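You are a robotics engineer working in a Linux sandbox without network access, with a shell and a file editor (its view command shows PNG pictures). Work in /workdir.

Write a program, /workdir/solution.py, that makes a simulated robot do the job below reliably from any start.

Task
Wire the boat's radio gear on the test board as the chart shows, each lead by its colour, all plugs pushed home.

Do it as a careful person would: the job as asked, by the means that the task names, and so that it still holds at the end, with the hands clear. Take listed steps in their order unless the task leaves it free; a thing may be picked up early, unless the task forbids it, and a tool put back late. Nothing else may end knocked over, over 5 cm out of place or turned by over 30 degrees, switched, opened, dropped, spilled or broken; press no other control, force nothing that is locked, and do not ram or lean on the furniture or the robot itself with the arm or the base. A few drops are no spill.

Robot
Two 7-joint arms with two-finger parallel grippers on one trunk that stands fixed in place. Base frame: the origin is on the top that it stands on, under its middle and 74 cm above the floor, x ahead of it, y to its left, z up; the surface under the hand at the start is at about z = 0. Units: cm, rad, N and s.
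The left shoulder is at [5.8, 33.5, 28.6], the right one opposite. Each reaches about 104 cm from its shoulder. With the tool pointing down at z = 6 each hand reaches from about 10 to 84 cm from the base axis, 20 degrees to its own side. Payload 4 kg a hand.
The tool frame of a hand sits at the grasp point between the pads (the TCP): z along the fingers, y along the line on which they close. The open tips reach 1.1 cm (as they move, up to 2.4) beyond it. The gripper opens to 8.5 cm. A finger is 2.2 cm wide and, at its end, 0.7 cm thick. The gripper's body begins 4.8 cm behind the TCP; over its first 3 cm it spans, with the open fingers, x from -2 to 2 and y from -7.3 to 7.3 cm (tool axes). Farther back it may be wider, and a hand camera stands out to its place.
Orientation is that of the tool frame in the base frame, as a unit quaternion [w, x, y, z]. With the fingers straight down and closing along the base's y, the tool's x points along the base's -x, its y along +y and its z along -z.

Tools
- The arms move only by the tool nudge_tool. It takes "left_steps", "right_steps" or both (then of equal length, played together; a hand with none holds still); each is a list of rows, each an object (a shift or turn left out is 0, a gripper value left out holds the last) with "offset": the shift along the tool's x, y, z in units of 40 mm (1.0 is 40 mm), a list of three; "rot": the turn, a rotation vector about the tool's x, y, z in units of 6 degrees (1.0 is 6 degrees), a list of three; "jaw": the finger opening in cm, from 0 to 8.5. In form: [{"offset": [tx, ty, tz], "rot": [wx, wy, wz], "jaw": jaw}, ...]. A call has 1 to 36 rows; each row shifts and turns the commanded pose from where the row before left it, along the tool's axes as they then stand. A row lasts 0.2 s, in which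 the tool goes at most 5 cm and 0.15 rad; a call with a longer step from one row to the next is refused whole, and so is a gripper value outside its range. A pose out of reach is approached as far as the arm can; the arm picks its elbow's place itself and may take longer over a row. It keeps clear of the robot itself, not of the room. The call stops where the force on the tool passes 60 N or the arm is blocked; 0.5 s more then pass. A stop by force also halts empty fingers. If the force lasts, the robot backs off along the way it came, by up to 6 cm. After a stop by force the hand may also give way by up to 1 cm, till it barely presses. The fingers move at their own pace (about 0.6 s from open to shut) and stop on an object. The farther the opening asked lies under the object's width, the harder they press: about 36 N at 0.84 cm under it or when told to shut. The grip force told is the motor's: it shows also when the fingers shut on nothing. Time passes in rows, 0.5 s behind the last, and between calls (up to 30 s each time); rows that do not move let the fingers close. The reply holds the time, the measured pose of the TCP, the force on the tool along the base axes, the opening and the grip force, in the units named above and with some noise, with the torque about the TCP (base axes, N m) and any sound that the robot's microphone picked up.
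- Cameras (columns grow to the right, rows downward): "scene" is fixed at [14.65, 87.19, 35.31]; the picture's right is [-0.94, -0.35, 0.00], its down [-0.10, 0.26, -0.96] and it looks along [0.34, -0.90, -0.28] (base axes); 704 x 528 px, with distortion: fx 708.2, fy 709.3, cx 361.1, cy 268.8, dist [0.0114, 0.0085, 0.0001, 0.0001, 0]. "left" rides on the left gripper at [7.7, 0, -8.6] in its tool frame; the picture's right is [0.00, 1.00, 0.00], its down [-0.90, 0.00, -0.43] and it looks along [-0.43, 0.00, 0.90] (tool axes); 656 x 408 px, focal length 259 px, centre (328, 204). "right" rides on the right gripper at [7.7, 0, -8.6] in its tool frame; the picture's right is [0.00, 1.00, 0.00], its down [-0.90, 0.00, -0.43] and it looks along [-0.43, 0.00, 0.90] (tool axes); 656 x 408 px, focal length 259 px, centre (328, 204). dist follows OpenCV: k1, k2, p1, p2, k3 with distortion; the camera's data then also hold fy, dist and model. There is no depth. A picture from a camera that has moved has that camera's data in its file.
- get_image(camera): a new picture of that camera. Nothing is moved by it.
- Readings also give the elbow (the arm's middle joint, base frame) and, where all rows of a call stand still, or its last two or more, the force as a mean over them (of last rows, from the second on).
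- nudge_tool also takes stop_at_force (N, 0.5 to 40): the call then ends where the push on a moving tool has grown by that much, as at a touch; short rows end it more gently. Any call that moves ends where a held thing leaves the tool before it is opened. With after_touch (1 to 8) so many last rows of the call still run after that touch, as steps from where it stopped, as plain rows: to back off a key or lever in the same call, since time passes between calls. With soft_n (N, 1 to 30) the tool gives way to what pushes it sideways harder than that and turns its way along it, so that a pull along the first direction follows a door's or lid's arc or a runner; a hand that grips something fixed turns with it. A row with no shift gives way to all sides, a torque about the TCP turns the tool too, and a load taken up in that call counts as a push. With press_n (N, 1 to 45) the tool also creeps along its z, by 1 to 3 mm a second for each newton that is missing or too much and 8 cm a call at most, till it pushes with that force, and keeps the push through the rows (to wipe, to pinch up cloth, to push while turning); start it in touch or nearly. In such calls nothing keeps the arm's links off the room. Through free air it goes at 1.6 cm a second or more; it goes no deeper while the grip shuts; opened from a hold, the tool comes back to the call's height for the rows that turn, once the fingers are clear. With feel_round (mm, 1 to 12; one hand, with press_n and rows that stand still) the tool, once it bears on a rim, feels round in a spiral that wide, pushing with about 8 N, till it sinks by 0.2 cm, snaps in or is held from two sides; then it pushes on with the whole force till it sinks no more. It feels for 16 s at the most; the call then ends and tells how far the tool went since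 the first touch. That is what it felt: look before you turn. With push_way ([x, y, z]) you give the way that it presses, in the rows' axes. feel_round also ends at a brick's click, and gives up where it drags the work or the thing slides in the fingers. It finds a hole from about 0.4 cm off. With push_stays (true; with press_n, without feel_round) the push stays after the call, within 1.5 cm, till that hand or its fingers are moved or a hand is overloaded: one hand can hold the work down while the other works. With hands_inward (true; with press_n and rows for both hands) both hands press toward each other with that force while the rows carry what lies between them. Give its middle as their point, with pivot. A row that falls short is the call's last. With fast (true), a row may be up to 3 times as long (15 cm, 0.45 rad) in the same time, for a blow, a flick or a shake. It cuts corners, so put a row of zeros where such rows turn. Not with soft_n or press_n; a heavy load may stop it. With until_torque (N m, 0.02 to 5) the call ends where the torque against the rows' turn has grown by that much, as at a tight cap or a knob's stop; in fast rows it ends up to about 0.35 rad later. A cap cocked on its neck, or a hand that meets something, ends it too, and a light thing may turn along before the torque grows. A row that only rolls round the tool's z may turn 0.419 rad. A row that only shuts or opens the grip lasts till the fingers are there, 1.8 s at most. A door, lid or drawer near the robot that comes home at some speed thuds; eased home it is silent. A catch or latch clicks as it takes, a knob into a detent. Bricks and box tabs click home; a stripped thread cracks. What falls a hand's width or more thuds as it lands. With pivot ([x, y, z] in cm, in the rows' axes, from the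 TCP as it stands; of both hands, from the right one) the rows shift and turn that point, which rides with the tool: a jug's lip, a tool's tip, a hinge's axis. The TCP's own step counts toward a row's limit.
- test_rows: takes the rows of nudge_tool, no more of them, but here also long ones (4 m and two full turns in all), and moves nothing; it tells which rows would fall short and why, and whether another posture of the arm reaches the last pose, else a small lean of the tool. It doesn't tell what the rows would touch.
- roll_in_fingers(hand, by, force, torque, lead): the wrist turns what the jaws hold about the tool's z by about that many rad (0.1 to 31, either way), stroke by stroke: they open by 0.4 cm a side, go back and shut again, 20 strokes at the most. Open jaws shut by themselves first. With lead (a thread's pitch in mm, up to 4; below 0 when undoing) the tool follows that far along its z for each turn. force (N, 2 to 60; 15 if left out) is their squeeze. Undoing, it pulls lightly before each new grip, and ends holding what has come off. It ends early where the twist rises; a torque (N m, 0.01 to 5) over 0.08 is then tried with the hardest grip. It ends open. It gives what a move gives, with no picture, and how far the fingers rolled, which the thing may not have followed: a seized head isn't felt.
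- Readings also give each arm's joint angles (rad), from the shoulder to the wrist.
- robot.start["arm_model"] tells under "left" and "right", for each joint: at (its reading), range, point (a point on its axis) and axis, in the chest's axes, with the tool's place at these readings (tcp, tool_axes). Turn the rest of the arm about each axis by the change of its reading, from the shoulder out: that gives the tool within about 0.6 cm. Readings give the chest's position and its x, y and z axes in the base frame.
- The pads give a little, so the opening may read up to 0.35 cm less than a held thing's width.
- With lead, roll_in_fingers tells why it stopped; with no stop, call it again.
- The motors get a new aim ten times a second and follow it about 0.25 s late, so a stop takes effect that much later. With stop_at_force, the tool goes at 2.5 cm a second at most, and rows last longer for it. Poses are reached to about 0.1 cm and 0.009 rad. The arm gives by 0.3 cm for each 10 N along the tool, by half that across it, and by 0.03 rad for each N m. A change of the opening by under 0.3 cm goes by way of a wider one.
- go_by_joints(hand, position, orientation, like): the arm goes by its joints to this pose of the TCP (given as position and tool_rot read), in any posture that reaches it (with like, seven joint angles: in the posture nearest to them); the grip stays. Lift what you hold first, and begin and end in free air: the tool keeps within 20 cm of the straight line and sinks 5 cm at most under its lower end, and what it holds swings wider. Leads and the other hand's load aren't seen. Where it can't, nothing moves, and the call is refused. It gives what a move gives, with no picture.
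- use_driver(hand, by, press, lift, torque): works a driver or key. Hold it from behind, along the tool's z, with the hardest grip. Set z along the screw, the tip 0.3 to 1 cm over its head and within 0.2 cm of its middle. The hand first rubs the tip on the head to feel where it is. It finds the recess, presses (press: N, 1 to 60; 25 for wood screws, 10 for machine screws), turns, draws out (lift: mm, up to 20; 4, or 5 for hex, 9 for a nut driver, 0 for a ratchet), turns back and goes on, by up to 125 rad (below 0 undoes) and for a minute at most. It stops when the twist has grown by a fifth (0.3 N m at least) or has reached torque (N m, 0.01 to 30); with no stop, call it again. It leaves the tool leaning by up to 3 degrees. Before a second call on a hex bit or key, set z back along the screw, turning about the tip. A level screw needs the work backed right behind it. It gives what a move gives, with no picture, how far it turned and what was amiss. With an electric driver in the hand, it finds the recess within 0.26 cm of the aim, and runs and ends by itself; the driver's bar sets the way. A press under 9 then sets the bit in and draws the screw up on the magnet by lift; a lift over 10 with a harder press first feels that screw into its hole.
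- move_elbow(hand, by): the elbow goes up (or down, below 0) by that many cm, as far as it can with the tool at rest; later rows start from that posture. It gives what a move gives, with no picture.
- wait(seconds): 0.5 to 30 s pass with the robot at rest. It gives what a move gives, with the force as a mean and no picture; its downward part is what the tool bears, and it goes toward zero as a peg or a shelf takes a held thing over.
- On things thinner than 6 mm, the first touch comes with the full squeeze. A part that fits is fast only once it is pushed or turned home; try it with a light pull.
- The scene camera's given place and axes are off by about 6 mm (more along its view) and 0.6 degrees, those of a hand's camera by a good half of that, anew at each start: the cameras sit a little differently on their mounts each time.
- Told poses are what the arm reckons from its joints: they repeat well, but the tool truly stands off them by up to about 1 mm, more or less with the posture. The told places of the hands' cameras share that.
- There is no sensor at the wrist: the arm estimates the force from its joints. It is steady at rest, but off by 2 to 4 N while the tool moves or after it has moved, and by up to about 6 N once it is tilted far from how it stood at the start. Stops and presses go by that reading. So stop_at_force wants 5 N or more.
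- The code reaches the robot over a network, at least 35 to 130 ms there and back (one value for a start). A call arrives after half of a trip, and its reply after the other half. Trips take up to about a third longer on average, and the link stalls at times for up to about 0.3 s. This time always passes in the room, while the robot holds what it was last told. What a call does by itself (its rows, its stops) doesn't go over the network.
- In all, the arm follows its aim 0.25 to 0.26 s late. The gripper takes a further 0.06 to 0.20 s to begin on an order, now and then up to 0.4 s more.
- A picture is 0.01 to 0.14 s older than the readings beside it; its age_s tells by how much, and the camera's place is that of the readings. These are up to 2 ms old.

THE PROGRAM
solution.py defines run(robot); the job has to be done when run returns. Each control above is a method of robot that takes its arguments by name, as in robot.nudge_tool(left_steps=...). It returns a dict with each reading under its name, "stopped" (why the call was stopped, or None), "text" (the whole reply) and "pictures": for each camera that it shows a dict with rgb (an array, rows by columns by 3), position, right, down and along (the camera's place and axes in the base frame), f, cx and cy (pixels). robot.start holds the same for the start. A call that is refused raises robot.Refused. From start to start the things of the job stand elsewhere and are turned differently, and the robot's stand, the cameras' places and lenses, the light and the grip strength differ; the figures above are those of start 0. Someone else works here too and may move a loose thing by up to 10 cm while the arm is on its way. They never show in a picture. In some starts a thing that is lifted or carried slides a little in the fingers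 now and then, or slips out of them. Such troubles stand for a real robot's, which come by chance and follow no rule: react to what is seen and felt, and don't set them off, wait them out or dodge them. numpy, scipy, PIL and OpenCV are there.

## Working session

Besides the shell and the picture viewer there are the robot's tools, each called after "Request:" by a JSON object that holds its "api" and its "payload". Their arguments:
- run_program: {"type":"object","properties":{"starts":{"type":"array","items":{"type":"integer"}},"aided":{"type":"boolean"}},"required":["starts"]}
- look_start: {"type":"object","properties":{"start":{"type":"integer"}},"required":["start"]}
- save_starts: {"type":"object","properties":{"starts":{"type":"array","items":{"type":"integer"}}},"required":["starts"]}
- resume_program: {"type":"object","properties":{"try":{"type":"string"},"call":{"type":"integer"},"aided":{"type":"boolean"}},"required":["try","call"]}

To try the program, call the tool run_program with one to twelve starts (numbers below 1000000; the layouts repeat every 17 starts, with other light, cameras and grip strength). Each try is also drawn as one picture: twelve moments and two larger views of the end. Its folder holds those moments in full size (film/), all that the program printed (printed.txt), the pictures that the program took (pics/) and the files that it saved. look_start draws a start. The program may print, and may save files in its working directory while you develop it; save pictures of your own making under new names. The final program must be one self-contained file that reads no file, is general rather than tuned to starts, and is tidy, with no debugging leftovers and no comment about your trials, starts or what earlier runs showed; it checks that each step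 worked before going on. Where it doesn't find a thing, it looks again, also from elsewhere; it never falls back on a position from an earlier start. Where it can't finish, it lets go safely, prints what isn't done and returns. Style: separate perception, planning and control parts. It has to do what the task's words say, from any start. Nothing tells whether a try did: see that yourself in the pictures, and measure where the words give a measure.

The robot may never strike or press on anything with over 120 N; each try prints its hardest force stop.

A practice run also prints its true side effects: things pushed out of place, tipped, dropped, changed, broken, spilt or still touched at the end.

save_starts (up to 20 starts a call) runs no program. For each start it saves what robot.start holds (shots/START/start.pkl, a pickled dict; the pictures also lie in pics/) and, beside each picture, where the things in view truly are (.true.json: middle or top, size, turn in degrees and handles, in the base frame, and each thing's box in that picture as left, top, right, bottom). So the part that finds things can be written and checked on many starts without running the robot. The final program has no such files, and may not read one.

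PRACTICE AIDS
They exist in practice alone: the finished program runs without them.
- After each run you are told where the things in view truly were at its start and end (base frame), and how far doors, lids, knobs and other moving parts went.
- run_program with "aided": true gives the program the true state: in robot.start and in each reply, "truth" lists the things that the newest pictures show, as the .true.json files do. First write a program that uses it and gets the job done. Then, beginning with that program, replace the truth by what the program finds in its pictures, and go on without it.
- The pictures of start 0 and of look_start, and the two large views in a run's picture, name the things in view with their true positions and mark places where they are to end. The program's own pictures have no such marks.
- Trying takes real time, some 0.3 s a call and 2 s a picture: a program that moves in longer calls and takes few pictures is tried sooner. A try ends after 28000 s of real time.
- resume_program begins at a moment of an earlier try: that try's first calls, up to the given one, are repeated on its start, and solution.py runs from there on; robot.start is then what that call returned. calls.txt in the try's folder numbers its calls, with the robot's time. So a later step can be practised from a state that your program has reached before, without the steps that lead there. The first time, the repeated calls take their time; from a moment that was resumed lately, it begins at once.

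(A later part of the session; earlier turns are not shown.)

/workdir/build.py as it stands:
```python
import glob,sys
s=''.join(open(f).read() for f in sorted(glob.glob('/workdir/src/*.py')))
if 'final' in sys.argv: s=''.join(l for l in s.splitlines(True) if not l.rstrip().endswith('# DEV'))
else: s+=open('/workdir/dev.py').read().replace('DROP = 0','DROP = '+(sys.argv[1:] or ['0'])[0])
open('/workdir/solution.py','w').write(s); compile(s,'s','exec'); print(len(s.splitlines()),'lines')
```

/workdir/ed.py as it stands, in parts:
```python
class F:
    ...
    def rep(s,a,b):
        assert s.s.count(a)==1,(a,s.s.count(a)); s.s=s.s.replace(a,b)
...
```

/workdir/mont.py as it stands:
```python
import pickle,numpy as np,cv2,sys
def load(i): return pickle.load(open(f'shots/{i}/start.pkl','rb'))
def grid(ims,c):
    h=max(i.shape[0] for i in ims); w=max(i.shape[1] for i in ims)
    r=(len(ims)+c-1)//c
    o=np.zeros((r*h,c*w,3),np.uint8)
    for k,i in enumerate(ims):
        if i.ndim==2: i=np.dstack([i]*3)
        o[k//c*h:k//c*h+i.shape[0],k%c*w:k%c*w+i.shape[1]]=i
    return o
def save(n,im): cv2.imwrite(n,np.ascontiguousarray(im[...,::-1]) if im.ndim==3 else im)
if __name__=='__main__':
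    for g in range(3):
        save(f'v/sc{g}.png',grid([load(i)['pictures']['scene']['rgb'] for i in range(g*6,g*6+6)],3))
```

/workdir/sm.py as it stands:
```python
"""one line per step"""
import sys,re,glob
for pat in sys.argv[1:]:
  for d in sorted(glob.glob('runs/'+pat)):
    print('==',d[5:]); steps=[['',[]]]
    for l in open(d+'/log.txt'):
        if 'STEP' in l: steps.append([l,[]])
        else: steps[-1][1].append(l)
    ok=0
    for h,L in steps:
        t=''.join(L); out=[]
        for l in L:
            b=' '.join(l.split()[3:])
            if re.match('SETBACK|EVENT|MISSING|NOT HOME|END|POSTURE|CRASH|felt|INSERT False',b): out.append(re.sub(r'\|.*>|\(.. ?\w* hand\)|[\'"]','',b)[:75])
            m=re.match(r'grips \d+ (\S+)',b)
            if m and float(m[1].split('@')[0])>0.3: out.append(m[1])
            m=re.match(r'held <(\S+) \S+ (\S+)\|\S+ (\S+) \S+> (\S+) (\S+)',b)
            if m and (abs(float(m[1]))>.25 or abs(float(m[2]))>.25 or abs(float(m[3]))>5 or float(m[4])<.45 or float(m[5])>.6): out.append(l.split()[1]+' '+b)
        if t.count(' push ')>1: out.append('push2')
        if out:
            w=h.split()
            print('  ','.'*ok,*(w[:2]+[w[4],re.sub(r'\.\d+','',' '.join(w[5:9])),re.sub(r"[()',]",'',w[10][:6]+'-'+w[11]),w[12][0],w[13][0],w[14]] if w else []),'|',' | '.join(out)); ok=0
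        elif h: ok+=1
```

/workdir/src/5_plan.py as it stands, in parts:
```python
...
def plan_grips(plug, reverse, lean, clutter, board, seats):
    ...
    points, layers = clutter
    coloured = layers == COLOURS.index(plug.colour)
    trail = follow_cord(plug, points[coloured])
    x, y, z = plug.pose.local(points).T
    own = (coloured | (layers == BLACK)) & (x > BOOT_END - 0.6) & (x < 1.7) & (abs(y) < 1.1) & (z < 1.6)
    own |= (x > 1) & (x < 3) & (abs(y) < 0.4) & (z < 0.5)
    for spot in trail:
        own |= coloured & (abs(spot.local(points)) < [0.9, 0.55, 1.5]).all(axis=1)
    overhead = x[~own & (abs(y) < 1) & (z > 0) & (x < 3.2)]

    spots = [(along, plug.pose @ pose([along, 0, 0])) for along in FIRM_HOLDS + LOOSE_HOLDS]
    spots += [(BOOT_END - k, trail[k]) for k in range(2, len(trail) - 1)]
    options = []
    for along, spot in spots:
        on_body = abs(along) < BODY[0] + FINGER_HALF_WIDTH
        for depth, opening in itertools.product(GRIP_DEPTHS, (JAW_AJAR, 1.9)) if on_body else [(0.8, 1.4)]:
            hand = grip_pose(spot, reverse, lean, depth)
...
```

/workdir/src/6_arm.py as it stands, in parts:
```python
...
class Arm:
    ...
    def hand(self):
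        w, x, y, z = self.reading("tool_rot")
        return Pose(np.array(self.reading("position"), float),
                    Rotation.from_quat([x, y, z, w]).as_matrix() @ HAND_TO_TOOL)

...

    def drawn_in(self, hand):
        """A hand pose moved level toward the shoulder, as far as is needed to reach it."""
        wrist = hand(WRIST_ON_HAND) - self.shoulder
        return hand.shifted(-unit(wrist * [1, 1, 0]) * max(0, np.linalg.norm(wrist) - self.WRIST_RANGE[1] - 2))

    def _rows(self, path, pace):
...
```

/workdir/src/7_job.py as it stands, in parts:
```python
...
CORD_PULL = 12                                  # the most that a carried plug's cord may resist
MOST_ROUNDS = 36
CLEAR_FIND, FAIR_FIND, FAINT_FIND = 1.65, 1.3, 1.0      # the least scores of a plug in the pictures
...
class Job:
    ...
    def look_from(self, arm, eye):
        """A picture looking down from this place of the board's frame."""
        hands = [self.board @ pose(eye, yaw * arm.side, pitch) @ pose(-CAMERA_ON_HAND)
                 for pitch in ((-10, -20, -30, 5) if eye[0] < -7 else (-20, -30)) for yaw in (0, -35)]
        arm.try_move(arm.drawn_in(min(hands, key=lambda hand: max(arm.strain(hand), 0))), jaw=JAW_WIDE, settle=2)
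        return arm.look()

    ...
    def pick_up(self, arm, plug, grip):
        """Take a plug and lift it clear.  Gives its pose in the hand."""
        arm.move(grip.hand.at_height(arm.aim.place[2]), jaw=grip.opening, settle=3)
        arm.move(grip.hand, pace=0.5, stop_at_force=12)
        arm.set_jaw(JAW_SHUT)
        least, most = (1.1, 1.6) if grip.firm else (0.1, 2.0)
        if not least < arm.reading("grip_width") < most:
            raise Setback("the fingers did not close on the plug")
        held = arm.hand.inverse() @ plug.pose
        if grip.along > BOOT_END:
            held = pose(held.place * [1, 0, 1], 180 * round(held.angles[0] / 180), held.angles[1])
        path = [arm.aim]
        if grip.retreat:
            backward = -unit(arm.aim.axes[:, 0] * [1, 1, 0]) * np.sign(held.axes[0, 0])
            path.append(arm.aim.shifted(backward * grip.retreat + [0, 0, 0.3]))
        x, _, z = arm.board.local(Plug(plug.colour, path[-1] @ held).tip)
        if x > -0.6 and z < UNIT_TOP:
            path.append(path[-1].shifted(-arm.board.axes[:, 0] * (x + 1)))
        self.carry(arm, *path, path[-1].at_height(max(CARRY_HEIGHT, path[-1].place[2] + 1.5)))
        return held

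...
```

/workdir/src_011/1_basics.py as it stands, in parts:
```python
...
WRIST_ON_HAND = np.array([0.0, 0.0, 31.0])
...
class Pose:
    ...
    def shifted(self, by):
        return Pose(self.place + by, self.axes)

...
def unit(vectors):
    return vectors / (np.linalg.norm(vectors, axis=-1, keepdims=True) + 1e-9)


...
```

```bash
cd /workdir && grep -l "out of reach" runs/01[0-3]*/moves.txt; cat ed.py; cp -r src src_013 && cat > /tmp/e.py <<'EOF'
import sys; sys.path.insert(0,'/workdir')
from ed import F
with F('src/6_arm.py') as f:
    f.rep('''    def drawn_in(self, hand):
        """A hand pose moved level toward the shoulder, as far as is needed to reach it."""
        wrist = hand(WRIST_ON_HAND) - self.shoulder
        return hand.shifted(-unit(wrist * [1, 1, 0]) * max(0, np.linalg.norm(wrist) - self.WRIST_RANGE[1] - 2))
''','''    def within_reach(self, hand):
        """A hand pose moved level toward or away from the shoulder, as far as is needed to reach it."""
        wrist = hand(WRIST_ON_HAND) - self.shoulder
        distance = np.linalg.norm(wrist)
        wanted = np.clip(distance, self.WRIST_RANGE[0] - 1, self.WRIST_RANGE[1] + 1.5)
        return hand.shifted(unit(wrist * [1, 1, 0]) * (wanted - distance))
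''')
with F('src/7_job.py') as f:
    f.rep('arm.drawn_in(','arm.within_reach(')
    f.rep('path.append(arm.aim.shifted(backward * grip.retreat + [0, 0, 0.3]))','path.append(arm.within_reach(arm.aim.shifted(backward * grip.retreat + [0, 0, 0.3])))')
    f.rep('MOST_ROUNDS = 36','MOST_ROUNDS = 60')
with F('src/5_plan.py') as f:
    f.rep('overhead = x[~own & (abs(y) < 1) & (z > 0) & (x < 3.2)]','overhead = x[~own & (abs(y) < 0.5) & (z > 0) & (x < 3.2)]')
EOF
python3 /tmp/e.py && python3 build.py && cat ev.py | head -60
```

```text
runs/010_start43/moves.txt
runs/010_start54/moves.txt
runs/011_start116/moves.txt
runs/011_start60/moves.txt
runs/011_start71/moves.txt
runs/011_start82/moves.txt
runs/013_start88/moves.txt
class F:
    def __init__(s,f): s.f=f; s.s=open(f).read()
    def __enter__(s): return s
    def __exit__(s,t,*a):
        if t is None: open(s.f,'w').write(s.s)
    def rep(s,a,b):
        assert s.s.count(a)==1,(a,s.s.count(a)); s.s=s.s.replace(a,b)
    def between(s,a,b,new):
        i=s.s.index(a); j=s.s.index(b,i); s.s=s.s[:i]+new+s.s[j:]
1430 lines
"""close-up fit errors on recorded runs"""
from off import *
import off,re,sys,os
def runs(pat):
    for d in sorted(glob.glob('/workdir/runs/'+pat)):
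        if os.path.exists(d+'/dev.pkl'): yield Run(d.split('/')[-1])
def cases(pat):
    for r in runs(pat):
        seen=[]
        for l in open(r.dir+'/log.txt'):
            m=re.match(r'c\d+ v(\d+) t\d+ +fine (\w+) <(.*?)\|(.*?)>',l)
            if m and r.meta[int(m[1])]['truth']:
                i=int(m[1]); p=Plug(m[2],pose([float(x) for x in m[3].split()],*[float(x) for x in m[4].split()]))
                if any(np.linalg.norm(p.pose.place-q)<.4 for q in seen): continue
                seen.append(p.pose.place)
                yield r,i,p,[r.view(k) for k in (i-2,i-1,i)]
def held(pat,tag='front'):
    for r in runs(pat):
        for i,m in enumerate(r.meta):
            if m.get('tag')==tag and m['truth']: yield r,i,Plug(m['colour'],Pose(*m['hand'])@Pose(*m['held'])),[r.view(i)]
def score(C,gripped=False,verbose=False):
    E={c:[] for c in COLOURS}
    for r,i,p,views in C:
        q,fit=fit_plug(p,views,gripped)
        off._STATE['truth']=r.meta[i]['truth']; t=off._true(p.colour,q.pose)
        if t is None: continue
        e=[*t[0],q.pose.angles[1]+t[2],q.pose.angles[2],fit,*off.SCORES['swelling']]
        if abs(t[0]).max()<.8: E[p.colour].append(e)
        if verbose and (abs(e[3])>verbose or abs(e[2])>0.05*verbose): print(r.dir[-12:],i,p.colour,np.array(e),-t[2])
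    for c in COLOURS: print(c[:3],len(E[c]),np.mean(E[c],0),np.std(E[c],0)[[0,2,3,4,5]])
```

Request:
{"api": "run_program", "payload": {"starts": [200,201,202,203,204,205,206,207,208,209,210,211], "aided": false}}

```text
start 200: the program ran to its end; ended at 514 s after 277 calls; force stops 0; side effects: none; picture: runs/014_start200/film.png
truly, at the start (base frame, cm): red lead middle [28.0, 1.8, 0.3]; red plug middle [37.0, 7.5, 0.7], turned -83.0 degrees; red plug middle [38.1, -1.5, 0.7], turned -83.0 degrees; yellow lead middle [28.4, 21.9, 0.3]; yellow plug middle [38.9, 22.9, 0.7], turned -110.0 degrees; yellow plug middle [35.9, 14.4, 0.7], turned -110.0 degrees; white lead middle [17.2, -5.0, 0.3]; white plug middle [27.2, 1.1, 0.7], turned -89.0 degrees; white plug middle [27.3, -10.9, 0.7], turned -89.0 degrees; blue lead middle [22.7, -22.8, 0.3]; blue plug middle [30.3, -15.2, 0.7], turned -69.0 degrees; blue plug middle [33.5, -23.6, 0.7], turned -69.0 degrees; wiring chart middle [63.9, -4.0, 13.3], turned -90.0 degrees; lantern glazing middle [38.0, -52.5, 2.0], turned -90.0 degrees; wide tower ring middle [28.0, -52.0, 1.6], turned -90.0 degrees
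truly, at the end (base frame, cm): red lead middle [34.1, 9.1, 1.8]; red plug middle [43.2, 15.0, 3.0], turned -90.0 degrees; red plug middle [43.2, 7.0, 3.0], turned -89.0 degrees; yellow lead middle [33.9, -1.6, 1.6]; yellow plug middle [43.2, 3.5, 3.1], turned -90.0 degrees; yellow plug middle [43.2, -8.0, 3.0], turned -90.0 degrees; white lead middle [34.2, -9.5, 1.5]; white plug middle [43.4, 0.0, 3.0], turned -90.0 degrees; white plug middle [43.4, -19.0, 3.0], turned -90.0 degrees; blue lead middle [34.0, -22.7, 1.5]; blue plug middle [43.4, -15.7, 3.0], turned -91.0 degrees; blue plug middle [43.4, -29.8, 3.0], turned -90.0 degrees; wiring chart middle [63.9, -4.0, 13.3], turned -90.0 degrees; lantern glazing middle [38.0, -52.5, 2.0], turned -90.0 degrees

start 201: the program ran to its end; ended at 521 s after 298 calls; force stops 0; side effects: none; picture: runs/014_start201/film.png
truly, at the start (base frame, cm): red lead middle [27.9, 18.4, 0.4]; red plug middle [38.5, 17.7, 0.7], turned -118.0 degrees; red plug middle [34.1, 9.8, 0.7], turned -119.0 degrees; yellow lead middle [28.6, 25.2, 0.4]; yellow plug middle [35.1, 33.5, 0.7], turned -62.0 degrees; yellow plug middle [39.3, 25.5, 0.7], turned -64.0 degrees; white lead middle [26.3, -2.3, 0.3]; white plug middle [36.7, 3.1, 0.7], turned -93.0 degrees; white plug middle [35.9, -8.9, 0.7], turned -93.0 degrees; blue lead middle [27.5, -17.8, 0.3]; blue plug middle [36.9, -12.5, 0.7], turned -85.0 degrees; blue plug middle [37.6, -21.4, 0.7], turned -85.0 degrees; wiring chart middle [64.0, 0.2, 13.3], turned -90.0 degrees
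truly, at the end (base frame, cm): red lead middle [34.1, 18.9, 1.8]; red plug middle [43.2, 25.0, 3.0], turned -90.0 degrees; red plug middle [43.2, 17.0, 3.0], turned -90.0 degrees; yellow lead middle [33.9, 8.3, 1.6]; yellow plug middle [43.2, 13.5, 3.0], turned -90.0 degrees; yellow plug middle [43.2, 2.0, 3.0], turned -90.0 degrees; white lead middle [34.2, 0.5, 1.4]; white plug middle [43.4, 10.0, 3.0], turned -90.0 degrees; white plug middle [43.4, -9.0, 3.0], turned -90.0 degrees; blue lead middle [34.0, -12.7, 1.5]; blue plug middle [43.4, -5.7, 3.0], turned -90.0 degrees; blue plug middle [43.4, -19.8, 3.0], turned -90.0 degrees; wiring chart middle [64.0, 0.2, 13.3], turned -90.0 degrees; lantern glazing middle [38.0, -42.5, 2.0], turned -90.0 degrees

start 202: the program ran to its end; ended at 503 s after 278 calls; force stops 0; side effects: none; picture: runs/014_start202/film.png
truly, at the start (base frame, cm): red lead middle [30.4, 13.1, 0.3]; red plug middle [39.9, 17.8, 0.7], turned -89.0 degrees; red plug middle [40.1, 8.8, 0.7], turned -89.0 degrees; yellow lead middle [28.6, 28.0, 0.3]; yellow plug middle [38.3, 32.1, 0.7], turned -92.0 degrees; yellow plug middle [38.0, 23.1, 0.7], turned -92.0 degrees; white lead middle [18.9, 7.9, 0.3]; white plug middle [30.0, 11.7, 0.7], turned -101.0 degrees; white plug middle [27.6, 0.0, 0.7], turned -101.0 degrees; blue lead middle [24.9, -18.4, 0.3]; blue plug middle [33.9, -12.5, 0.7], turned -82.0 degrees; blue plug middle [35.2, -21.4, 0.7], turned -82.0 degrees; wiring chart middle [63.8, 10.5, 13.3], turned -89.0 degrees
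truly, at the end (base frame, cm): red lead middle [34.1, 19.0, 1.7]; red plug middle [43.1, 25.0, 2.9], turned -90.0 degrees; red plug middle [43.2, 17.0, 3.0], turned -89.0 degrees; yellow lead middle [33.9, 8.4, 1.6]; yellow plug middle [43.2, 13.5, 3.0], turned -90.0 degrees; yellow plug middle [43.2, 2.0, 3.0], turned -91.0 degrees; white lead middle [34.2, 0.5, 1.4]; white plug middle [43.4, 10.0, 3.0], turned -90.0 degrees; white plug middle [43.4, -9.0, 3.0], turned -90.0 degrees; blue lead middle [34.0, -12.7, 1.5]; blue plug middle [43.4, -5.7, 3.0], turned -90.0 degrees; blue plug middle [43.4, -19.8, 3.0], turned -90.0 degrees; wiring chart middle [63.8, 10.5, 13.3], turned -89.0 degrees; lantern glazing middle [38.0, -42.5, 2.0], turned -90.0 degrees

start 203: the program ran to its end; ended at 545 s after 306 calls; force stops 0; side effects: none; picture: runs/014_start203/film.png
truly, at the start (base frame, cm): red lead middle [25.0, 13.5, 0.3]; red plug middle [34.2, 18.9, 0.7], turned -85.0 degrees; red plug middle [35.0, 9.9, 0.7], turned -85.0 degrees; yellow lead middle [19.6, 18.0, 0.4]; yellow plug middle [28.9, 23.2, 0.7], turned -85.0 degrees; yellow plug middle [29.5, 14.2, 0.7], turned -86.0 degrees; white lead middle [20.6, -1.3, 0.3]; white plug middle [30.6, 4.8, 0.7], turned -90.0 degrees; white plug middle [30.7, -7.2, 0.7], turned -90.0 degrees; blue lead middle [26.2, -15.3, 0.3]; blue plug middle [36.7, -17.6, 0.7], turned -127.0 degrees; blue plug middle [31.4, -24.8, 0.7], turned -127.0 degrees; wiring chart middle [63.4, 1.3, 13.3], turned -89.0 degrees
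truly, at the end (base frame, cm): red lead middle [33.7, 21.0, 1.5]; red plug middle [43.2, 25.0, 3.0], turned -90.0 degrees; red plug middle [43.2, 17.0, 3.0], turned -90.0 degrees; yellow lead middle [33.8, 7.7, 1.6]; yellow plug middle [43.1, 13.5, 3.1], turned -90.0 degrees; yellow plug middle [43.1, 2.0, 3.0], turned -90.0 degrees; white lead middle [34.2, 0.5, 1.4]; white plug middle [43.4, 10.0, 3.0], turned -90.0 degrees; white plug middle [43.4, -9.0, 3.0], turned -90.0 degrees; blue lead middle [34.0, -12.6, 1.5]; blue plug middle [43.4, -5.7, 3.0], turned -90.0 degrees; blue plug middle [43.4, -19.8, 3.0], turned -90.0 degrees; wiring chart middle [63.4, 1.3, 13.3], turned -89.0 degrees; lantern glazing middle [38.0, -42.5, 2.0], turned -90.0 degrees; wide tower ring middle [28.0, -42.0, 1.6], turned -90.0 degrees
The yellow lead needs another look: the plug is no longer where it was seen.

start 204: the program ran to its end; ended at 640 s after 353 calls; force stops 0; side effects: none; picture: runs/014_start204/film.png
truly, at the start (base frame, cm): red lead middle [29.0, 14.0, 0.3]; red plug middle [38.2, 19.2, 0.7], turned -86.0 degrees; red plug middle [38.9, 10.2, 0.7], turned -86.0 degrees; yellow lead middle [25.7, 31.0, 0.3]; yellow plug middle [35.9, 33.9, 0.7], turned -99.0 degrees; yellow plug middle [34.4, 25.0, 0.7], turned -99.0 degrees; white lead middle [22.5, -4.8, 0.4]; white plug middle [31.5, 3.1, 0.7], turned -78.0 degrees; white plug middle [33.2, -8.4, 0.7], turned -75.0 degrees; blue lead middle [23.6, -12.7, 0.4]; blue plug middle [34.1, -14.6, 0.7], turned -123.0 degrees; blue plug middle [29.6, -21.6, 0.7], turned -123.0 degrees; wiring chart middle [63.7, 17.3, 13.3], turned -91.0 degrees; lantern glazing middle [38.0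, -42.5, 2.0], turned -90.0 degrees
truly, at the end (base frame, cm): red lead middle [34.1, 19.0, 1.7]; red plug middle [43.2, 25.0, 3.0], turned -90.0 degrees; red plug middle [43.1, 17.0, 3.0], turned -88.0 degrees; yellow lead middle [33.9, 8.4, 1.5]; yellow plug middle [43.2, 13.5, 3.0], turned -90.0 degrees; yellow plug middle [43.2, 2.0, 3.0], turned -90.0 degrees; white lead middle [34.2, 0.5, 1.4]; white plug middle [43.4, 10.0, 3.0], turned -90.0 degrees; white plug middle [43.4, -9.0, 3.0], turned -90.0 degrees; blue lead middle [34.0, -12.6, 1.5]; blue plug middle [43.4, -5.7, 3.0], turned -90.0 degrees; blue plug middle [43.4, -19.8, 3.0], turned -90.0 degrees; wiring chart middle [63.7, 17.3, 13.3], turned -91.0 degrees; lantern glazing middle [38.0, -42.5, 2.0], turned -90.0 degrees

start 205: the program ran to its end; ended at 505 s after 276 calls; force stops 0; side effects: none; picture: runs/014_start205/film.png
truly, at the start (base frame, cm): red lead middle [28.2, 14.7, 0.3]; red plug middle [38.6, 16.8, 0.7], turned -104.0 degrees; red plug middle [36.4, 8.1, 0.7], turned -104.0 degrees; yellow lead middle [27.6, 26.8, 0.3]; yellow plug middle [36.4, 32.6, 0.7], turned -82.0 degrees; yellow plug middle [37.7, 23.7, 0.7], turned -82.0 degrees; white lead middle [26.9, -2.7, 0.3]; white plug middle [36.9, 3.3, 0.7], turned -90.0 degrees; white plug middle [36.9, -8.7, 0.7], turned -90.0 degrees; blue lead middle [23.0, -20.9, 0.3]; blue plug middle [32.7, -16.0, 0.7], turned -88.0 degrees; blue plug middle [33.1, -25.0, 0.7], turned -88.0 degrees; wiring chart middle [64.0, 0.1, 13.3], turned -91.0 degrees; lantern glazing middle [38.0, -42.5, 2.0], turned -90.0 degrees
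truly, at the end (base frame, cm): red lead middle [34.1, 19.0, 1.8]; red plug middle [43.2, 25.0, 3.0], turned -90.0 degrees; red plug middle [43.2, 17.0, 3.0], turned -90.0 degrees; yellow lead middle [33.9, 8.4, 1.6]; yellow plug middle [43.2, 13.5, 3.0], turned -90.0 degrees; yellow plug middle [43.2, 2.0, 3.0], turned -90.0 degrees; white lead middle [34.2, 0.5, 1.4]; white plug middle [43.4, 10.0, 3.0], turned -90.0 degrees; white plug middle [43.4, -9.0, 3.0], turned -90.0 degrees; blue lead middle [34.0, -12.6, 1.5]; blue plug middle [43.4, -5.7, 3.0], turned -90.0 degrees; blue plug middle [43.4, -19.8, 3.0], turned -90.0 degrees; wiring chart middle [64.0, 0.1, 13.3], turned -91.0 degrees; lantern glazing middle [38.0, -42.5, 2.0], turned -90.0 degrees

start 206: the program ran to its end; ended at 439 s after 244 calls; force stops 0; side effects: none; picture: runs/014_start206/film.png
truly, at the start (base frame, cm): red lead middle [28.2, 12.6, 0.3]; red plug middle [38.0, 16.7, 0.7], turned -92.0 degrees; red plug middle [37.6, 7.7, 0.7], turned -92.0 degrees; yellow lead middle [23.4, 22.8, 0.4]; yellow plug middle [34.0, 22.6, 0.7], turned -116.0 degrees; yellow plug middle [30.0, 14.6, 0.7], turned -117.0 degrees; white lead middle [21.3, -3.7, 0.3]; white plug middle [33.0, -4.2, 0.7], turned -123.0 degrees; white plug middle [26.4, -14.3, 0.7], turned -123.0 degrees; blue lead middle [24.5, -25.8, 0.3]; blue plug middle [35.1, -23.5, 0.7], turned -103.0 degrees; blue plug middle [33.1, -32.3, 0.7], turned -103.0 degrees; wiring chart middle [64.2, -6.2, 13.3], turned -90.0 degrees; lantern glazing middle [38.0, -52.5, 2.0], turned -90.0 degrees; chimney pot middle [46.0, -55.5, 0.9], turned -90.0 degrees
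truly, at the end (base frame, cm): red lead middle [33.7, 10.9, 1.5]; red plug middle [43.2, 15.0, 3.0], turned -90.0 degrees; red plug middle [43.2, 7.0, 3.0], turned -90.0 degrees; yellow lead middle [33.9, -2.3, 1.5]; yellow plug middle [43.2, 3.5, 3.0], turned -90.0 degrees; yellow plug middle [43.2, -8.0, 3.0], turned -90.0 degrees; white lead middle [34.2, -9.5, 1.4]; white plug middle [43.3, 0.0, 3.0], turned -90.0 degrees; white plug middle [43.4, -19.0, 3.0], turned -90.0 degrees; blue lead middle [34.0, -22.7, 1.5]; blue plug middle [43.4, -15.7, 3.0], turned -90.0 degrees; blue plug middle [43.4, -29.8, 3.0], turned -90.0 degrees; wiring chart middle [64.2, -6.2, 13.3], turned -90.0 degrees; lantern glazing middle [38.0, -52.5, 2.0], turned -90.0 degrees

start 207: the program ran to its end; ended at 494 s after 268 calls; force stops 0; side effects: none; picture: runs/014_start207/film.png
truly, at the start (base frame, cm): red lead middle [29.0, 29.5, 0.3]; red plug middle [39.5, 33.0, 0.7], turned -95.0 degrees; red plug middle [37.3, 22.2, 0.7], turned -106.0 degrees; yellow lead middle [28.3, 34.4, 0.4]; yellow plug middle [37.2, 38.6, 0.7], turned -92.0 degrees; yellow plug middle [38.6, 31.4, 0.7], turned -85.0 degrees; white lead middle [28.1, 5.7, 0.3]; white plug middle [39.7, 7.1, 0.7], turned -114.0 degrees; white plug middle [34.8, -3.9, 0.7], turned -114.0 degrees; blue lead middle [21.2, -16.3, 0.3]; blue plug middle [30.7, -11.1, 0.7], turned -86.0 degrees; blue plug middle [31.3, -20.1, 0.7], turned -86.0 degrees; wiring chart middle [63.2, 13.2, 13.3], turned -90.0 degrees
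truly, at the end (base frame, cm): red lead middle [33.7, 25.9, 1.5]; red plug middle [43.2, 30.0, 3.0], turned -90.0 degrees; red plug middle [43.2, 22.0, 3.0], turned -90.0 degrees; yellow lead middle [33.8, 12.7, 1.5]; yellow plug middle [43.2, 18.5, 2.9], turned -90.0 degrees; yellow plug middle [43.2, 7.0, 3.0], turned -90.0 degrees; white lead middle [34.2, 5.5, 1.4]; white plug middle [43.4, 15.0, 3.0], turned -90.0 degrees; white plug middle [43.4, -4.0, 3.0], turned -90.0 degrees; blue lead middle [34.0, -7.7, 1.5]; blue plug middle [43.4, -0.7, 3.0], turned -90.0 degrees; blue plug middle [43.4, -14.8, 3.0], turned -90.0 degrees; wiring chart middle [63.2, 13.2, 13.3], turned -90.0 degrees; lantern glazing middle [38.0, -37.5, 2.0], turned -90.0 degrees

start 208: the program ran to its end; ended at 498 s after 274 calls; force stops 0; side effects: none; picture: runs/014_start208/film.png
truly, at the start (base frame, cm): red lead middle [27.0, 16.0, 0.3]; red plug middle [37.5, 17.1, 0.7], turned -109.0 degrees; red plug middle [34.6, 8.6, 0.7], turned -109.0 degrees; yellow lead middle [30.8, 27.6, 0.3]; yellow plug middle [40.5, 31.8, 0.7], turned -92.0 degrees; yellow plug middle [40.2, 22.8, 0.7], turned -92.0 degrees; white lead middle [28.3, -4.0, 0.3]; white plug middle [36.8, 4.0, 0.7], turned -78.0 degrees; white plug middle [39.4, -7.7, 0.7], turned -78.0 degrees; blue lead middle [26.4, -24.0, 0.3]; blue plug middle [34.1, -16.5, 0.7], turned -70.0 degrees; blue plug middle [37.2, -24.9, 0.7], turned -70.0 degrees; wiring chart middle [63.3, 9.6, 13.3], turned -90.0 degrees; lantern glazing middle [38.0, -42.5, 2.0], turned -90.0 degrees
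truly, at the end (base frame, cm): red lead middle [34.1, 19.0, 1.8]; red plug middle [43.2, 25.0, 3.0], turned -90.0 degrees; red plug middle [43.2, 17.0, 3.0], turned -90.0 degrees; yellow lead middle [33.9, 8.4, 1.6]; yellow plug middle [43.2, 13.5, 3.0], turned -90.0 degrees; yellow plug middle [43.2, 2.0, 3.0], turned -90.0 degrees; white lead middle [34.2, 0.5, 1.4]; white plug middle [43.4, 10.0, 3.0], turned -90.0 degrees; white plug middle [43.4, -9.0, 3.0], turned -90.0 degrees; blue lead middle [34.0, -12.7, 1.5]; blue plug middle [43.4, -5.7, 3.0], turned -90.0 degrees; blue plug middle [43.4, -19.8, 3.0], turned -90.0 degrees; wiring chart middle [63.3, 9.6, 13.3], turned -90.0 degrees; lantern glazing middle [38.0, -42.5, 2.0], turned -90.0 degrees

start 209: the program ran to its end; ended at 542 s after 295 calls; force stops 0; side effects: none; picture: runs/014_start209/film.png
truly, at the start (base frame, cm): red lead middle [21.6, 16.3, 0.3]; red plug middle [28.8, 24.1, 0.7], turned -68.0 degrees; red plug middle [32.1, 15.7, 0.7], turned -68.0 degrees; yellow lead middle [21.8, 32.5, 0.3]; yellow plug middle [31.0, 37.7, 0.7], turned -85.0 degrees; yellow plug middle [31.7, 28.8, 0.7], turned -85.0 degrees; white lead middle [21.6, 0.1, 0.3]; white plug middle [30.0, 8.2, 0.7], turned -76.0 degrees; white plug middle [32.9, -3.5, 0.7], turned -76.0 degrees; blue lead middle [14.1, -11.6, 0.3]; blue plug middle [23.5, -6.3, 0.7], turned -85.0 degrees; blue plug middle [24.2, -15.3, 0.7], turned -85.0 degrees; wiring chart middle [58.7, 5.4, 13.3], turned -88.0 degrees
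truly, at the end (base frame, cm): red lead middle [28.7, 25.8, 1.6]; red plug middle [38.2, 30.0, 3.0], turned -89.0 degrees; red plug middle [38.2, 22.0, 3.0], turned -90.0 degrees; yellow lead middle [28.9, 12.7, 1.5]; yellow plug middle [38.2, 18.5, 3.0], turned -90.0 degrees; yellow plug middle [38.2, 7.0, 3.0], turned -90.0 degrees; white lead middle [29.2, 5.7, 1.4]; white plug middle [38.4, 15.0, 3.0], turned -90.0 degrees; white plug middle [38.4, -4.0, 3.0], turned -90.0 degrees; blue lead middle [29.0, -7.7, 1.5]; blue plug middle [38.4, -0.7, 3.0], turned -90.0 degrees; blue plug middle [38.4, -14.8, 3.0], turned -90.0 degrees; wiring chart middle [58.7, 5.4, 13.3], turned -88.0 degrees; lantern glazing middle [33.0, -37.5, 2.0], turned -90.0 degrees

start 210: the program ran to its end; ended at 487 s after 260 calls; force stops 0; side effects: none; picture: runs/014_start210/film.png
truly, at the start (base frame, cm): red lead middle [24.3, 10.5, 0.3]; red plug middle [34.1, 14.5, 0.7], turned -93.0 degrees; red plug middle [33.6, 5.5, 0.7], turned -93.0 degrees; yellow plug middle [22.9, 9.4, 0.7], turned -77.0 degrees; white lead middle [16.4, -4.0, 0.3]; white plug middle [27.8, -1.3, 0.7], turned -108.0 degrees; white plug middle [24.2, -12.8, 0.7], turned -107.0 degrees; blue lead middle [13.6, -18.3, 0.3]; blue plug middle [24.4, -19.3, 0.7], turned -120.0 degrees; blue plug middle [19.9, -27.1, 0.7], turned -120.0 degrees; wiring chart middle [58.6, 2.1, 13.3], turned -91.0 degrees; lantern glazing middle [33.0, -47.5, 2.0], turned -90.0 degrees; chimney pot middle [41.0, -50.5, 0.9], turned -90.0 degrees
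truly, at the end (base frame, cm): red lead middle [28.7, 16.0, 1.5]; red plug middle [38.2, 20.0, 3.0], turned -90.0 degrees; red plug middle [38.2, 12.0, 3.0], turned -90.0 degrees; yellow lead middle [28.8, 2.7, 1.6]; yellow plug middle [38.2, 8.5, 3.0], turned -90.0 degrees; yellow plug middle [38.1, -3.0, 3.0], turned -90.0 degrees; white lead middle [29.2, -4.5, 1.4]; white plug middle [38.4, 5.0, 3.0], turned -90.0 degrees; white plug middle [38.4, -14.0, 3.0], turned -89.0 degrees; blue lead middle [29.0, -17.6, 1.5]; blue plug middle [38.4, -10.7, 3.0], turned -90.0 degrees; blue plug middle [38.4, -24.8, 3.0], turned -90.0 degrees; wiring chart middle [58.6, 2.1, 13.3], turned -91.0 degrees; lantern glazing middle [33.0, -47.5, 2.0], turned -90.0 degrees

start 211: the program ran to its end; ended at 527 s after 282 calls; force stops 0; side effects: none; picture: runs/014_start211/film.png
truly, at the start (base frame, cm): red lead middle [28.0, 12.7, 0.3]; red plug middle [36.9, 15.8, 0.7], turned -87.0 degrees; red plug middle [37.3, 6.9, 0.7], turned -87.0 degrees; yellow lead middle [20.2, 20.7, 0.4]; yellow plug middle [30.2, 24.2, 0.7], turned -96.0 degrees; yellow plug middle [29.3, 15.2, 0.7], turned -96.0 degrees; white lead middle [24.2, 1.2, 0.3]; white plug middle [35.9, 1.8, 0.7], turned -118.0 degrees; white plug middle [30.3, -8.8, 0.7], turned -118.0 degrees; blue lead middle [28.1, -22.0, 0.3]; blue plug middle [37.6, -16.8, 0.7], turned -86.0 degrees; blue plug middle [38.3, -25.8, 0.7], turned -86.0 degrees; wiring chart middle [64.9, 10.7, 13.3], turned -89.0 degrees
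truly, at the end (base frame, cm): red lead middle [34.3, 22.7, 1.4]; red plug middle [43.2, 25.0, 3.0], turned -90.0 degrees; red plug middle [43.2, 17.0, 3.0], turned -90.0 degrees; yellow lead middle [33.8, 7.7, 1.5]; yellow plug middle [43.2, 13.5, 3.0], turned -90.0 degrees; yellow plug middle [43.2, 2.0, 3.0], turned -90.0 degrees; white lead middle [34.2, 0.5, 1.4]; white plug middle [43.4, 10.0, 3.0], turned -90.0 degrees; white plug middle [43.4, -9.0, 3.0], turned -90.0 degrees; blue lead middle [34.0, -12.6, 1.5]; blue plug middle [43.4, -5.7, 3.0], turned -90.0 degrees; blue plug middle [43.4, -19.8, 3.0], turned -90.0 degrees; wiring chart middle [64.9, 10.7, 13.3], turned -89.0 degrees; lantern glazing middle [38.0, -42.5, 2.0], turned -90.0 degrees
```

```bash
cd /workdir && python3 sm.py '014*' | cut -c1-200; grep -B14 -A14 "SETBACK" runs/014_start203/log.txt | cut -c1-150; grep -h "home?" runs/014*/log.txt | awk '{print $5,$6,$NF}' | sed 's/<//' | sort -k2 -n | (head -5; echo; tail -3); grep -h "home?" runs/014*/log.txt | awk '{print $NF,$5}' | sort -n | head -4
```

```text
== 014_start200
   ......... c241 v69 yellow <34 13 0|63 -4 CONT-MOTOR l F 0 | felt 0 <-0.35 0.04 0.13 | END real 857.06 cpu 31.82 | push2
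== 014_start201
   .......... c265 v75 blue <37 -20 0|-29 2 SERV-IN r F 0 | END real 833.43 cpu 31.49
== 014_start202
   .... c126 v39 yellow <35 30 0|4 -4 MOTO-IN l F 0 | MISSING 4 3
   .. c199 v59 yellow <34 23 1|63 8 CONT-MOTOR r F 0 | 0.48@-0.8/2.2/z2.6/r3.2
   . c245 v71 blue <35 -21 0|-34 9 SERV-IN l F 0 | END real 834.73 cpu 31.33
== 014_start203
   .. c87 v29 yellow <29 14 1|-17 3 PARK-22/12 r F 0 | 1.32@-0.3/2.2/z2.8/r0.0
   .... c198 v58 yellow <27 23 0|83 -0 CONT-MOTOR r F 0 | SETBACK the plug is no longer where it was seen
   .. c254 v74 yellow <27 23 0|83 -0 CONT-MOTOR r F 0 | 0.80@-0.8/2.2/z2.9/r0.0
    c273 v79 yellow <34 12 1|33 -7 CONT-MOTOR l F 0 | END real 860.00 cpu 37.86
== 014_start204
   ........ c209 v61 white <32 -14 1|-63 -0 RECE-CH2 r F 0 | v65 held <0.13 0.00 0.10|0.3 5.1 -0.1> 0.94 0.46
   . c255 v73 yellow <34 24 1|63 -11 CONT-MOTOR l F 0 | 1.07@-1.7/2.2/z2.7/r3.8
    c274 v78 yellow <34 13 1|-9 4 CONT-MOTOR r F 0 | 0.47@-0.3/2.2/z2.9/r0.0
   . c320 v90 blue <33 -23 1|-55 -2 SERV-IN l F 0 | END real 1018.71 cpu 40.39
== 014_start205
   ......... c243 v69 blue <33 -24 0|-54 -2 SERV-IN l F 0 | END real 797.56 cpu 30.52
== 014_start206
   . c71 v25 white <33 -4 0|26 2 CONT-SIGNAL l F 0 | felt 1 <-0.03 0.01 0.08
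   ... c165 v49 yellow <32 16 0|70 -6 CONT-MOTOR r F 0 | 0.51@0.1/2.2/z2.7/r0.0
   . c211 v61 red <37 17 0|20 -4 BATT-OUT l F 0 | END real 718.65 cpu 29.68
== 014_start207
   . c70 v24 white <34 -3 0|-35 4 RECE-CH2 r F 0 | MISSING 5 2 | MISSING 5 2
   . c124 v40 blue <32 -19 -0|-58 -2 SERV-IN l F 0 | v44 held <0.03 -0.04 -0.01|-0.1 -5.4 0.0> 0.98 0.49
    c147 v46 yellow <38 31 0|10 -5 MOTO-IN l F 0 | 1.44@-2.7/1.4/z2.6/r4.8
   ... c235 v69 red <39 33 0|6 -3 BATT-OUT l F 0 | END real 774.92 cpu 31.48
== 014_start208
   ......... c241 v69 blue <37 -23 0|-42 -2 SERV-IN r F 0 | END real 797.41 cpu 32.17
== 014_start209
   ....... c197 v57 yellow <30 31 0|64 -3 CONT-MOTOR l F -6 | 1.05@1.2/2.2/z2.6/r0.0
   .. c262 v74 blue <25 -15 1|-57 -1 SERV-IN l F 0 | END real 858.23 cpu 35.85
== 014_start210
   ..... c155 v46 yellow <26 13 0|25 4 MOTO-IN r F 0 | 0.34@0.1/2.2/z2.6/r0.0
    c178 v52 yellow <21 18 0|85 -0 CONT-MOTOR r F 0 | felt 0 <-0.13 -0.10 0.13 | push2
   . c227 v64 blue <20 -26 0|-79 -4 SERV-IN l F 0 | END real 786.46 cpu 29.53
== 014_start211
   . c69 v24 yellow <29 15 0|-9 1 PARK-29/12 r F 0 | 0.40@-0.8/2.2/z2.5/r0.0
   ... c157 v47 white <30 -8 0|-46 5 RECE-CH2 l F 0 | v51 held <0.09 -0.07 0.07|0.4 6.2 -0.1> 0.92 0.57
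    c180 v53 yellow <33 20 0|27 -5 MOTO-IN r F 0 | 0.53@0.1/1.9/z2.5/r0.0
   .. c249 v71 blue <38 -24 0|-42 0 SERV-IN r F 0 | END real 829.10 cpu 33.72
c189 v56 t330    socket [1.30 0.02 -0.00]
c191 v56 t336    push 18 1 <0.06 -0.01 -0.02|0.3 -0.6 -0.3> [-3.0, -0.8, -0.6]
c191 v56 t336 INSERT True -0.06
c198 v58 t345    survey yellow <27.79 23.47 0.92|83.7 -0.3 -2.4> 2.67 err
c198 v58 t345    survey blue <31.28 -24.56 1.24|-39.6 -3.0 -6.2> 2.65 err
c198 v58 t345    survey blue <36.64 -17.42 1.23|-38.0 -0.9 1.9> 2.54 err
c198 v58 t345    survey red <43.24 24.76 3.18|3.3 -8.2 -3.9> 2.48 err
c198 v58 t345    survey white <43.31 9.88 2.98|2.7 -9.4 14.8> 2.48 err
c198 v58 t345    survey yellow <43.12 1.80 3.52|0.3 -14.6 -2.2> 2.36 err
c198 v58 t345    survey red <43.41 16.85 3.22|1.5 -0.0 -6.4> 2.08 err
c198 v58 t345    survey white <43.17 -9.14 3.37|-179.1 -5.7 3.0> 1.92 err
c198 v58 t345    survey yellow <27.89 22.37 2.20|83.2 -5.1 2.5> 1.83 err
c198 v58 t345 order ('yellow', 'blue') -0.40 {}
c198 v58 t345 STEP yellow <27.79 23.47 0.92|83.7 -0.3 -2.4> ('CONTROLLER', 'MOTOR') right False 0
c204 v60 t355 SETBACK the plug is no longer where it was seen
c208 v62 t362    survey yellow <27.81 23.38 0.96|82.7 -1.6 -1.4> 2.62 err
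c208 v62 t362    survey blue <31.26 -24.58 1.20|-39.6 -3.4 -6.0> 2.62 err
c208 v62 t362    survey blue <36.62 -17.45 1.20|-37.5 0.2 0.9> 2.59 err
c208 v62 t362    survey white <43.31 9.86 2.97|2.2 -6.6 15.0> 2.43 err
c208 v62 t362    survey red <43.22 24.75 3.14|3.8 -7.9 -4.5> 2.40 err
c208 v62 t362    survey yellow <43.11 1.81 3.52|-0.7 -15.2 0.4> 2.36 err
c208 v62 t362    survey red <43.32 16.83 3.19|2.8 -4.2 -5.6> 2.16 err
c208 v62 t362    survey white <43.12 -9.15 3.35|-179.1 -4.8 3.1> 1.87 err
c208 v62 t362    survey yellow <27.91 22.15 2.42|83.5 -5.5 3.4> 1.73 err
c208 v62 t362 order ('blue', 'yellow') 0.00 {}
c208 v62 t362 STEP blue <36.62 -17.45 1.20|-37.5 0.2 0.9> ('RECEIVER', 'CH1') left False 0
c213 v64 t371    close blue <36.56 -17.65 0.57|-37.7 -1.5 -2.2> 2.68 err
c215 v65 t373    fine blue <36.60 -17.68 0.71|-37.3 0.6 -0.7> 0.91 err
c215 v65 t373    grips 10 0.00@-0.3/2.2/z2.5/r0.0 0.14@0.1/2.2/z2.5/r0.0 0.00@-0.3/2.2/z2.5/r0.0
white -0.12 0.96
white -0.09 0.89
red -0.08 0.96
white -0.08 0.86
white -0.04 0.92

0.74 white
0.79 red
0.80 red
0.80 red
```

View /workdir/runs/014_start203/film.png

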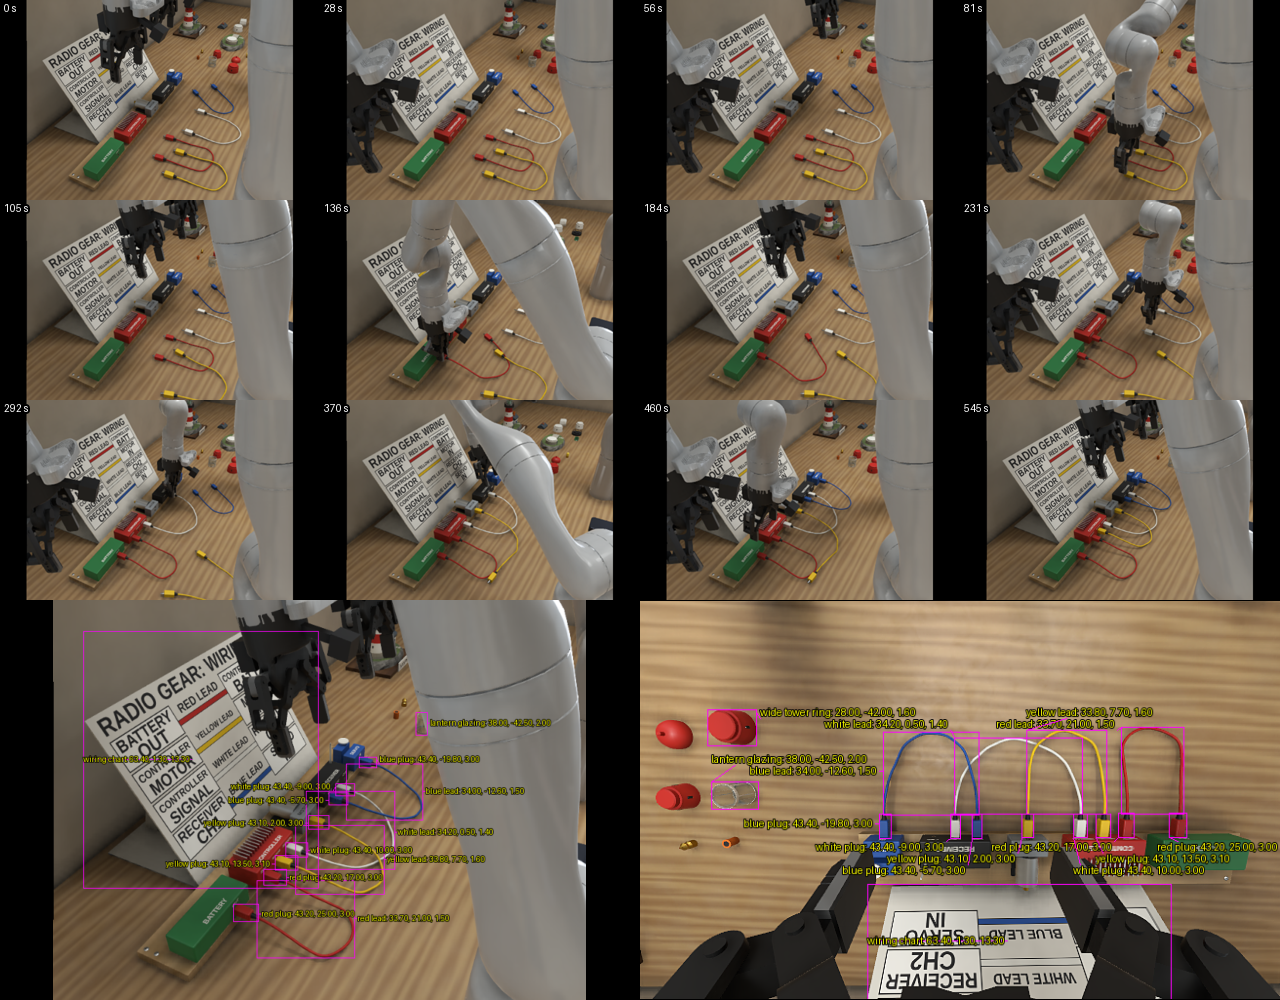

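```bash
cd /workdir && for s in 200 206 210; do echo == $s; grep -B9 -A3 " felt " runs/014_start$s/log.txt | cut -c1-170; done; cat off.py | head -50; awk '$1>=199 && $1<=205' runs/014_start203/moves.txt | cut -c1-200
```

```text
== 200
c241 v69 t445 STEP yellow <34.80 13.59 0.44|63.9 -4.0 -7.2> ('CONTROLLER', 'MOTOR') left False 0
c246 v71 t453    close yellow <34.65 13.42 0.76|65.1 7.7 4.0> 2.71 err
c248 v72 t457    fine yellow <34.64 13.42 0.76|65.3 4.7 4.6> 0.87 err
c248 v72 t457    grips 6 0.04@-0.3/2.2/z2.6/r2.3 0.15@-0.8/2.2/z2.6/r2.3 0.04@-0.3/2.2/z2.6/r2.3
c255 v73 t473    front <0.27 -0.00 -1.90|0.0 -0.0 0.0> 1.41 world <40.28 3.44 3.07|0.3 0.1 0.3> err
c255 v73 t473    held <0.04 -0.10 -0.01|0.2 -4.1 -0.0> 0.98 0.37
c255 v73 t473    seen yellow <40.31 3.35 3.06|0.4 -2.9 0.3> None err
c255 v73 t473    socket [1.30 -0.02 -0.00]
c257 v73 t478    push 18 0 <-0.75 0.03 0.14|-0.3 -0.7 0.1> [0.0, 4.2, 3.1]
c259 v73 t484    felt 0 <-0.35 0.04 0.13|0.2 -0.4 -0.6>
c260 v73 t487    push 30 1 <0.09 0.02 0.09|-0.3 -1.5 -0.2> [-21.2, 3.4, 6.0]
c260 v73 t487 INSERT True -0.09
c268 v75 t497    home? red <0.04 0.03 -0.00|0.6 -0.2 -1.0> 1.00
== 206
c71 v25 t120 STEP white <33.61 -4.42 0.65|26.1 2.7 -1.5> ('CONTROLLER', 'SIGNAL') left False 0
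c76 v27 t128    close white <33.55 -4.42 0.68|26.1 1.5 -0.1> 2.79 err
c78 v28 t130    fine white <33.56 -4.41 0.69|26.2 1.4 0.4> 0.97 err
c78 v28 t130    grips 10 0.00@-0.3/2.2/z2.5/r0.0 0.14@0.1/2.2/z2.5/r0.0 0.00@-0.3/2.2/z2.5/r0.0
c85 v29 t145    front <0.30 0.00 -1.79|0.0 1.4 0.0> 1.39 world <40.47 -0.06 2.96|0.0 -0.1 0.0> err
c85 v29 t145    held <0.13 0.00 0.05|0.7 -0.0 -0.2> 0.94 0.26
c85 v29 t145    seen white <40.54 -0.06 2.99|0.0 -0.1 0.0> None err
c85 v29 t145    socket [1.28 0.02 -0.00]
c87 v29 t149    push 18 0 <-1.14 -0.04 -0.02|-0.2 -0.4 0.2> [-0.5, -0.1, 0.1]
c89 v29 t161    felt 1 <-0.03 0.01 0.08|-0.0 -1.1 -0.1>
c89 v29 t161 INSERT True 0.03
c96 v31 t170    survey blue <32.89 -32.41 0.45|-15.2 -1.5 -10.4> 2.57 err
c96 v31 t170    survey blue <34.88 -23.52 0.57|-13.0 0.5 -4.8> 2.51 err
== 210
c178 v52 t320 STEP yellow <21.95 18.26 0.42|85.3 -0.2 -1.7> ('CONTROLLER', 'MOTOR') right False 0
c183 v54 t330    close yellow <22.06 18.15 0.77|84.7 4.2 14.7> 2.67 err
c185 v55 t334    fine yellow <22.01 18.12 0.71|85.6 4.0 7.0> 0.88 err
c185 v55 t334    grips 10 0.25@-0.3/2.2/z2.8/r0.0 0.39@0.1/2.2/z2.9/r0.0 1.40@-0.3/2.2/z2.5/r0.0
c192 v56 t351    front <0.27 0.00 -2.12|0.0 -0.1 0.0> 1.41 world <35.44 8.60 2.85|0.2 0.3 0.2> err
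c192 v56 t351    held <-0.04 0.00 -0.06|0.3 -2.4 -0.1> 0.99 0.22
c192 v56 t351    seen yellow <35.42 8.60 2.82|0.2 -0.9 0.2> None err
c192 v56 t351    socket [1.30 -0.00 0.00]
c194 v56 t356    push 18 0 <-0.79 -0.00 0.12|0.1 -0.1 -0.3> [-1.8, -1.6, 3.7]
c196 v56 t366    felt 0 <-0.13 -0.10 0.13|0.1 -0.1 2.1>
c197 v56 t369    push 30 1 <0.08 -0.09 0.14|0.4 -1.4 1.7> [-21.4, -4.0, 8.1]
c197 v56 t369 INSERT True -0.08
c204 v58 t379    survey blue <19.61 -27.09 0.44|-32.9 -3.7 -12.9> 2.70 err
"""offline access to the program's parts and to recorded runs"""
import glob,json,pickle
from mont import grid,save,load
_s=''.join(open(f).read() for f in sorted(glob.glob('/workdir/src/*.py')))+open('/workdir/dev.py').read().replace('open("log.txt", "w")','__import__("sys").stdout').replace('open("moves.txt", "w")','None')
exec(compile(_s,'solution.py','exec'))
np.set_printoptions(precision=2,suppress=True,linewidth=160)
class Run:
    def __init__(s,name):
        s.dir='/workdir/runs/'+name; s.meta=pickle.load(open(s.dir+'/dev.pkl','rb'))
        s.files=[f for f in sorted(glob.glob(s.dir+'/pics/*.png'),key=lambda f:int(f.split('/')[-1].split('_')[0])) if '/000_' not in f]
        assert len(s.files)==len(s.meta),(len(s.files),len(s.meta))
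    def rgb(s,i): return cv2.imread(s.files[i])[...,::-1]
    def view(s,i):
        p=json.load(open(s.files[i][:-3]+'json')); p['rgb']=s.rgb(i); m=s.meta[i]
        return View(p,Pose(*m['hand']),Pose(*m['mount']))
    def board(s,i=-1): return Pose(*s.meta[i]['board'])
def vis(v):
    c=np.dstack([v.layer(k) for k in range(5)])
    return np.clip(c@(np.array([[255,0,0],[255,255,0],[255,255,255],[0,80,255],[0,0,0]])-90)+90*(0.6+0.4*v.layer(7)[...,None]),0,255).astype(np.uint8)
199 350.1 nudge l <37.95 45.93 30.16|25.4 -9.7 0.1> F [0.1, -2.5, 0.8] 8.51 0.0 J [-0.62 0.25 -0.29 1.62 0.05 1.46 3.02]
200 352.9 nudge r <44.25 22.50 15.98|-0.2 4.8 -0.3> F [-0.5, 0.5, 0.5] 8.48 0.0 J [0.90 1.01 -0.33 0.73 0.36 1.40 2.01]
202 354.9 nudge r <25.93 24.37 14.25|0.1 -10.2 0.1> F [-0.1, -0.5, 0.0] 8.48 0.0 J [0.97 0.95 -0.45 0.99 0.20 1.32 1.83]
204 355.8 nudge r <25.95 24.37 14.23|0.1 -10.2 0.0> F [-0.1, -0.8, 0.3] 8.48 0.0 J [0.97 0.95 -0.45 0.99 0.20 1.32 1.83]
205 358.7 nudge r <37.56 -8.09 29.93|0.3 -14.9 0.3> F [-1.3, -0.1, 2.0] 8.48 0.0 J [0.23 0.45 -0.52 1.41 0.04 1.54 2.42]
```

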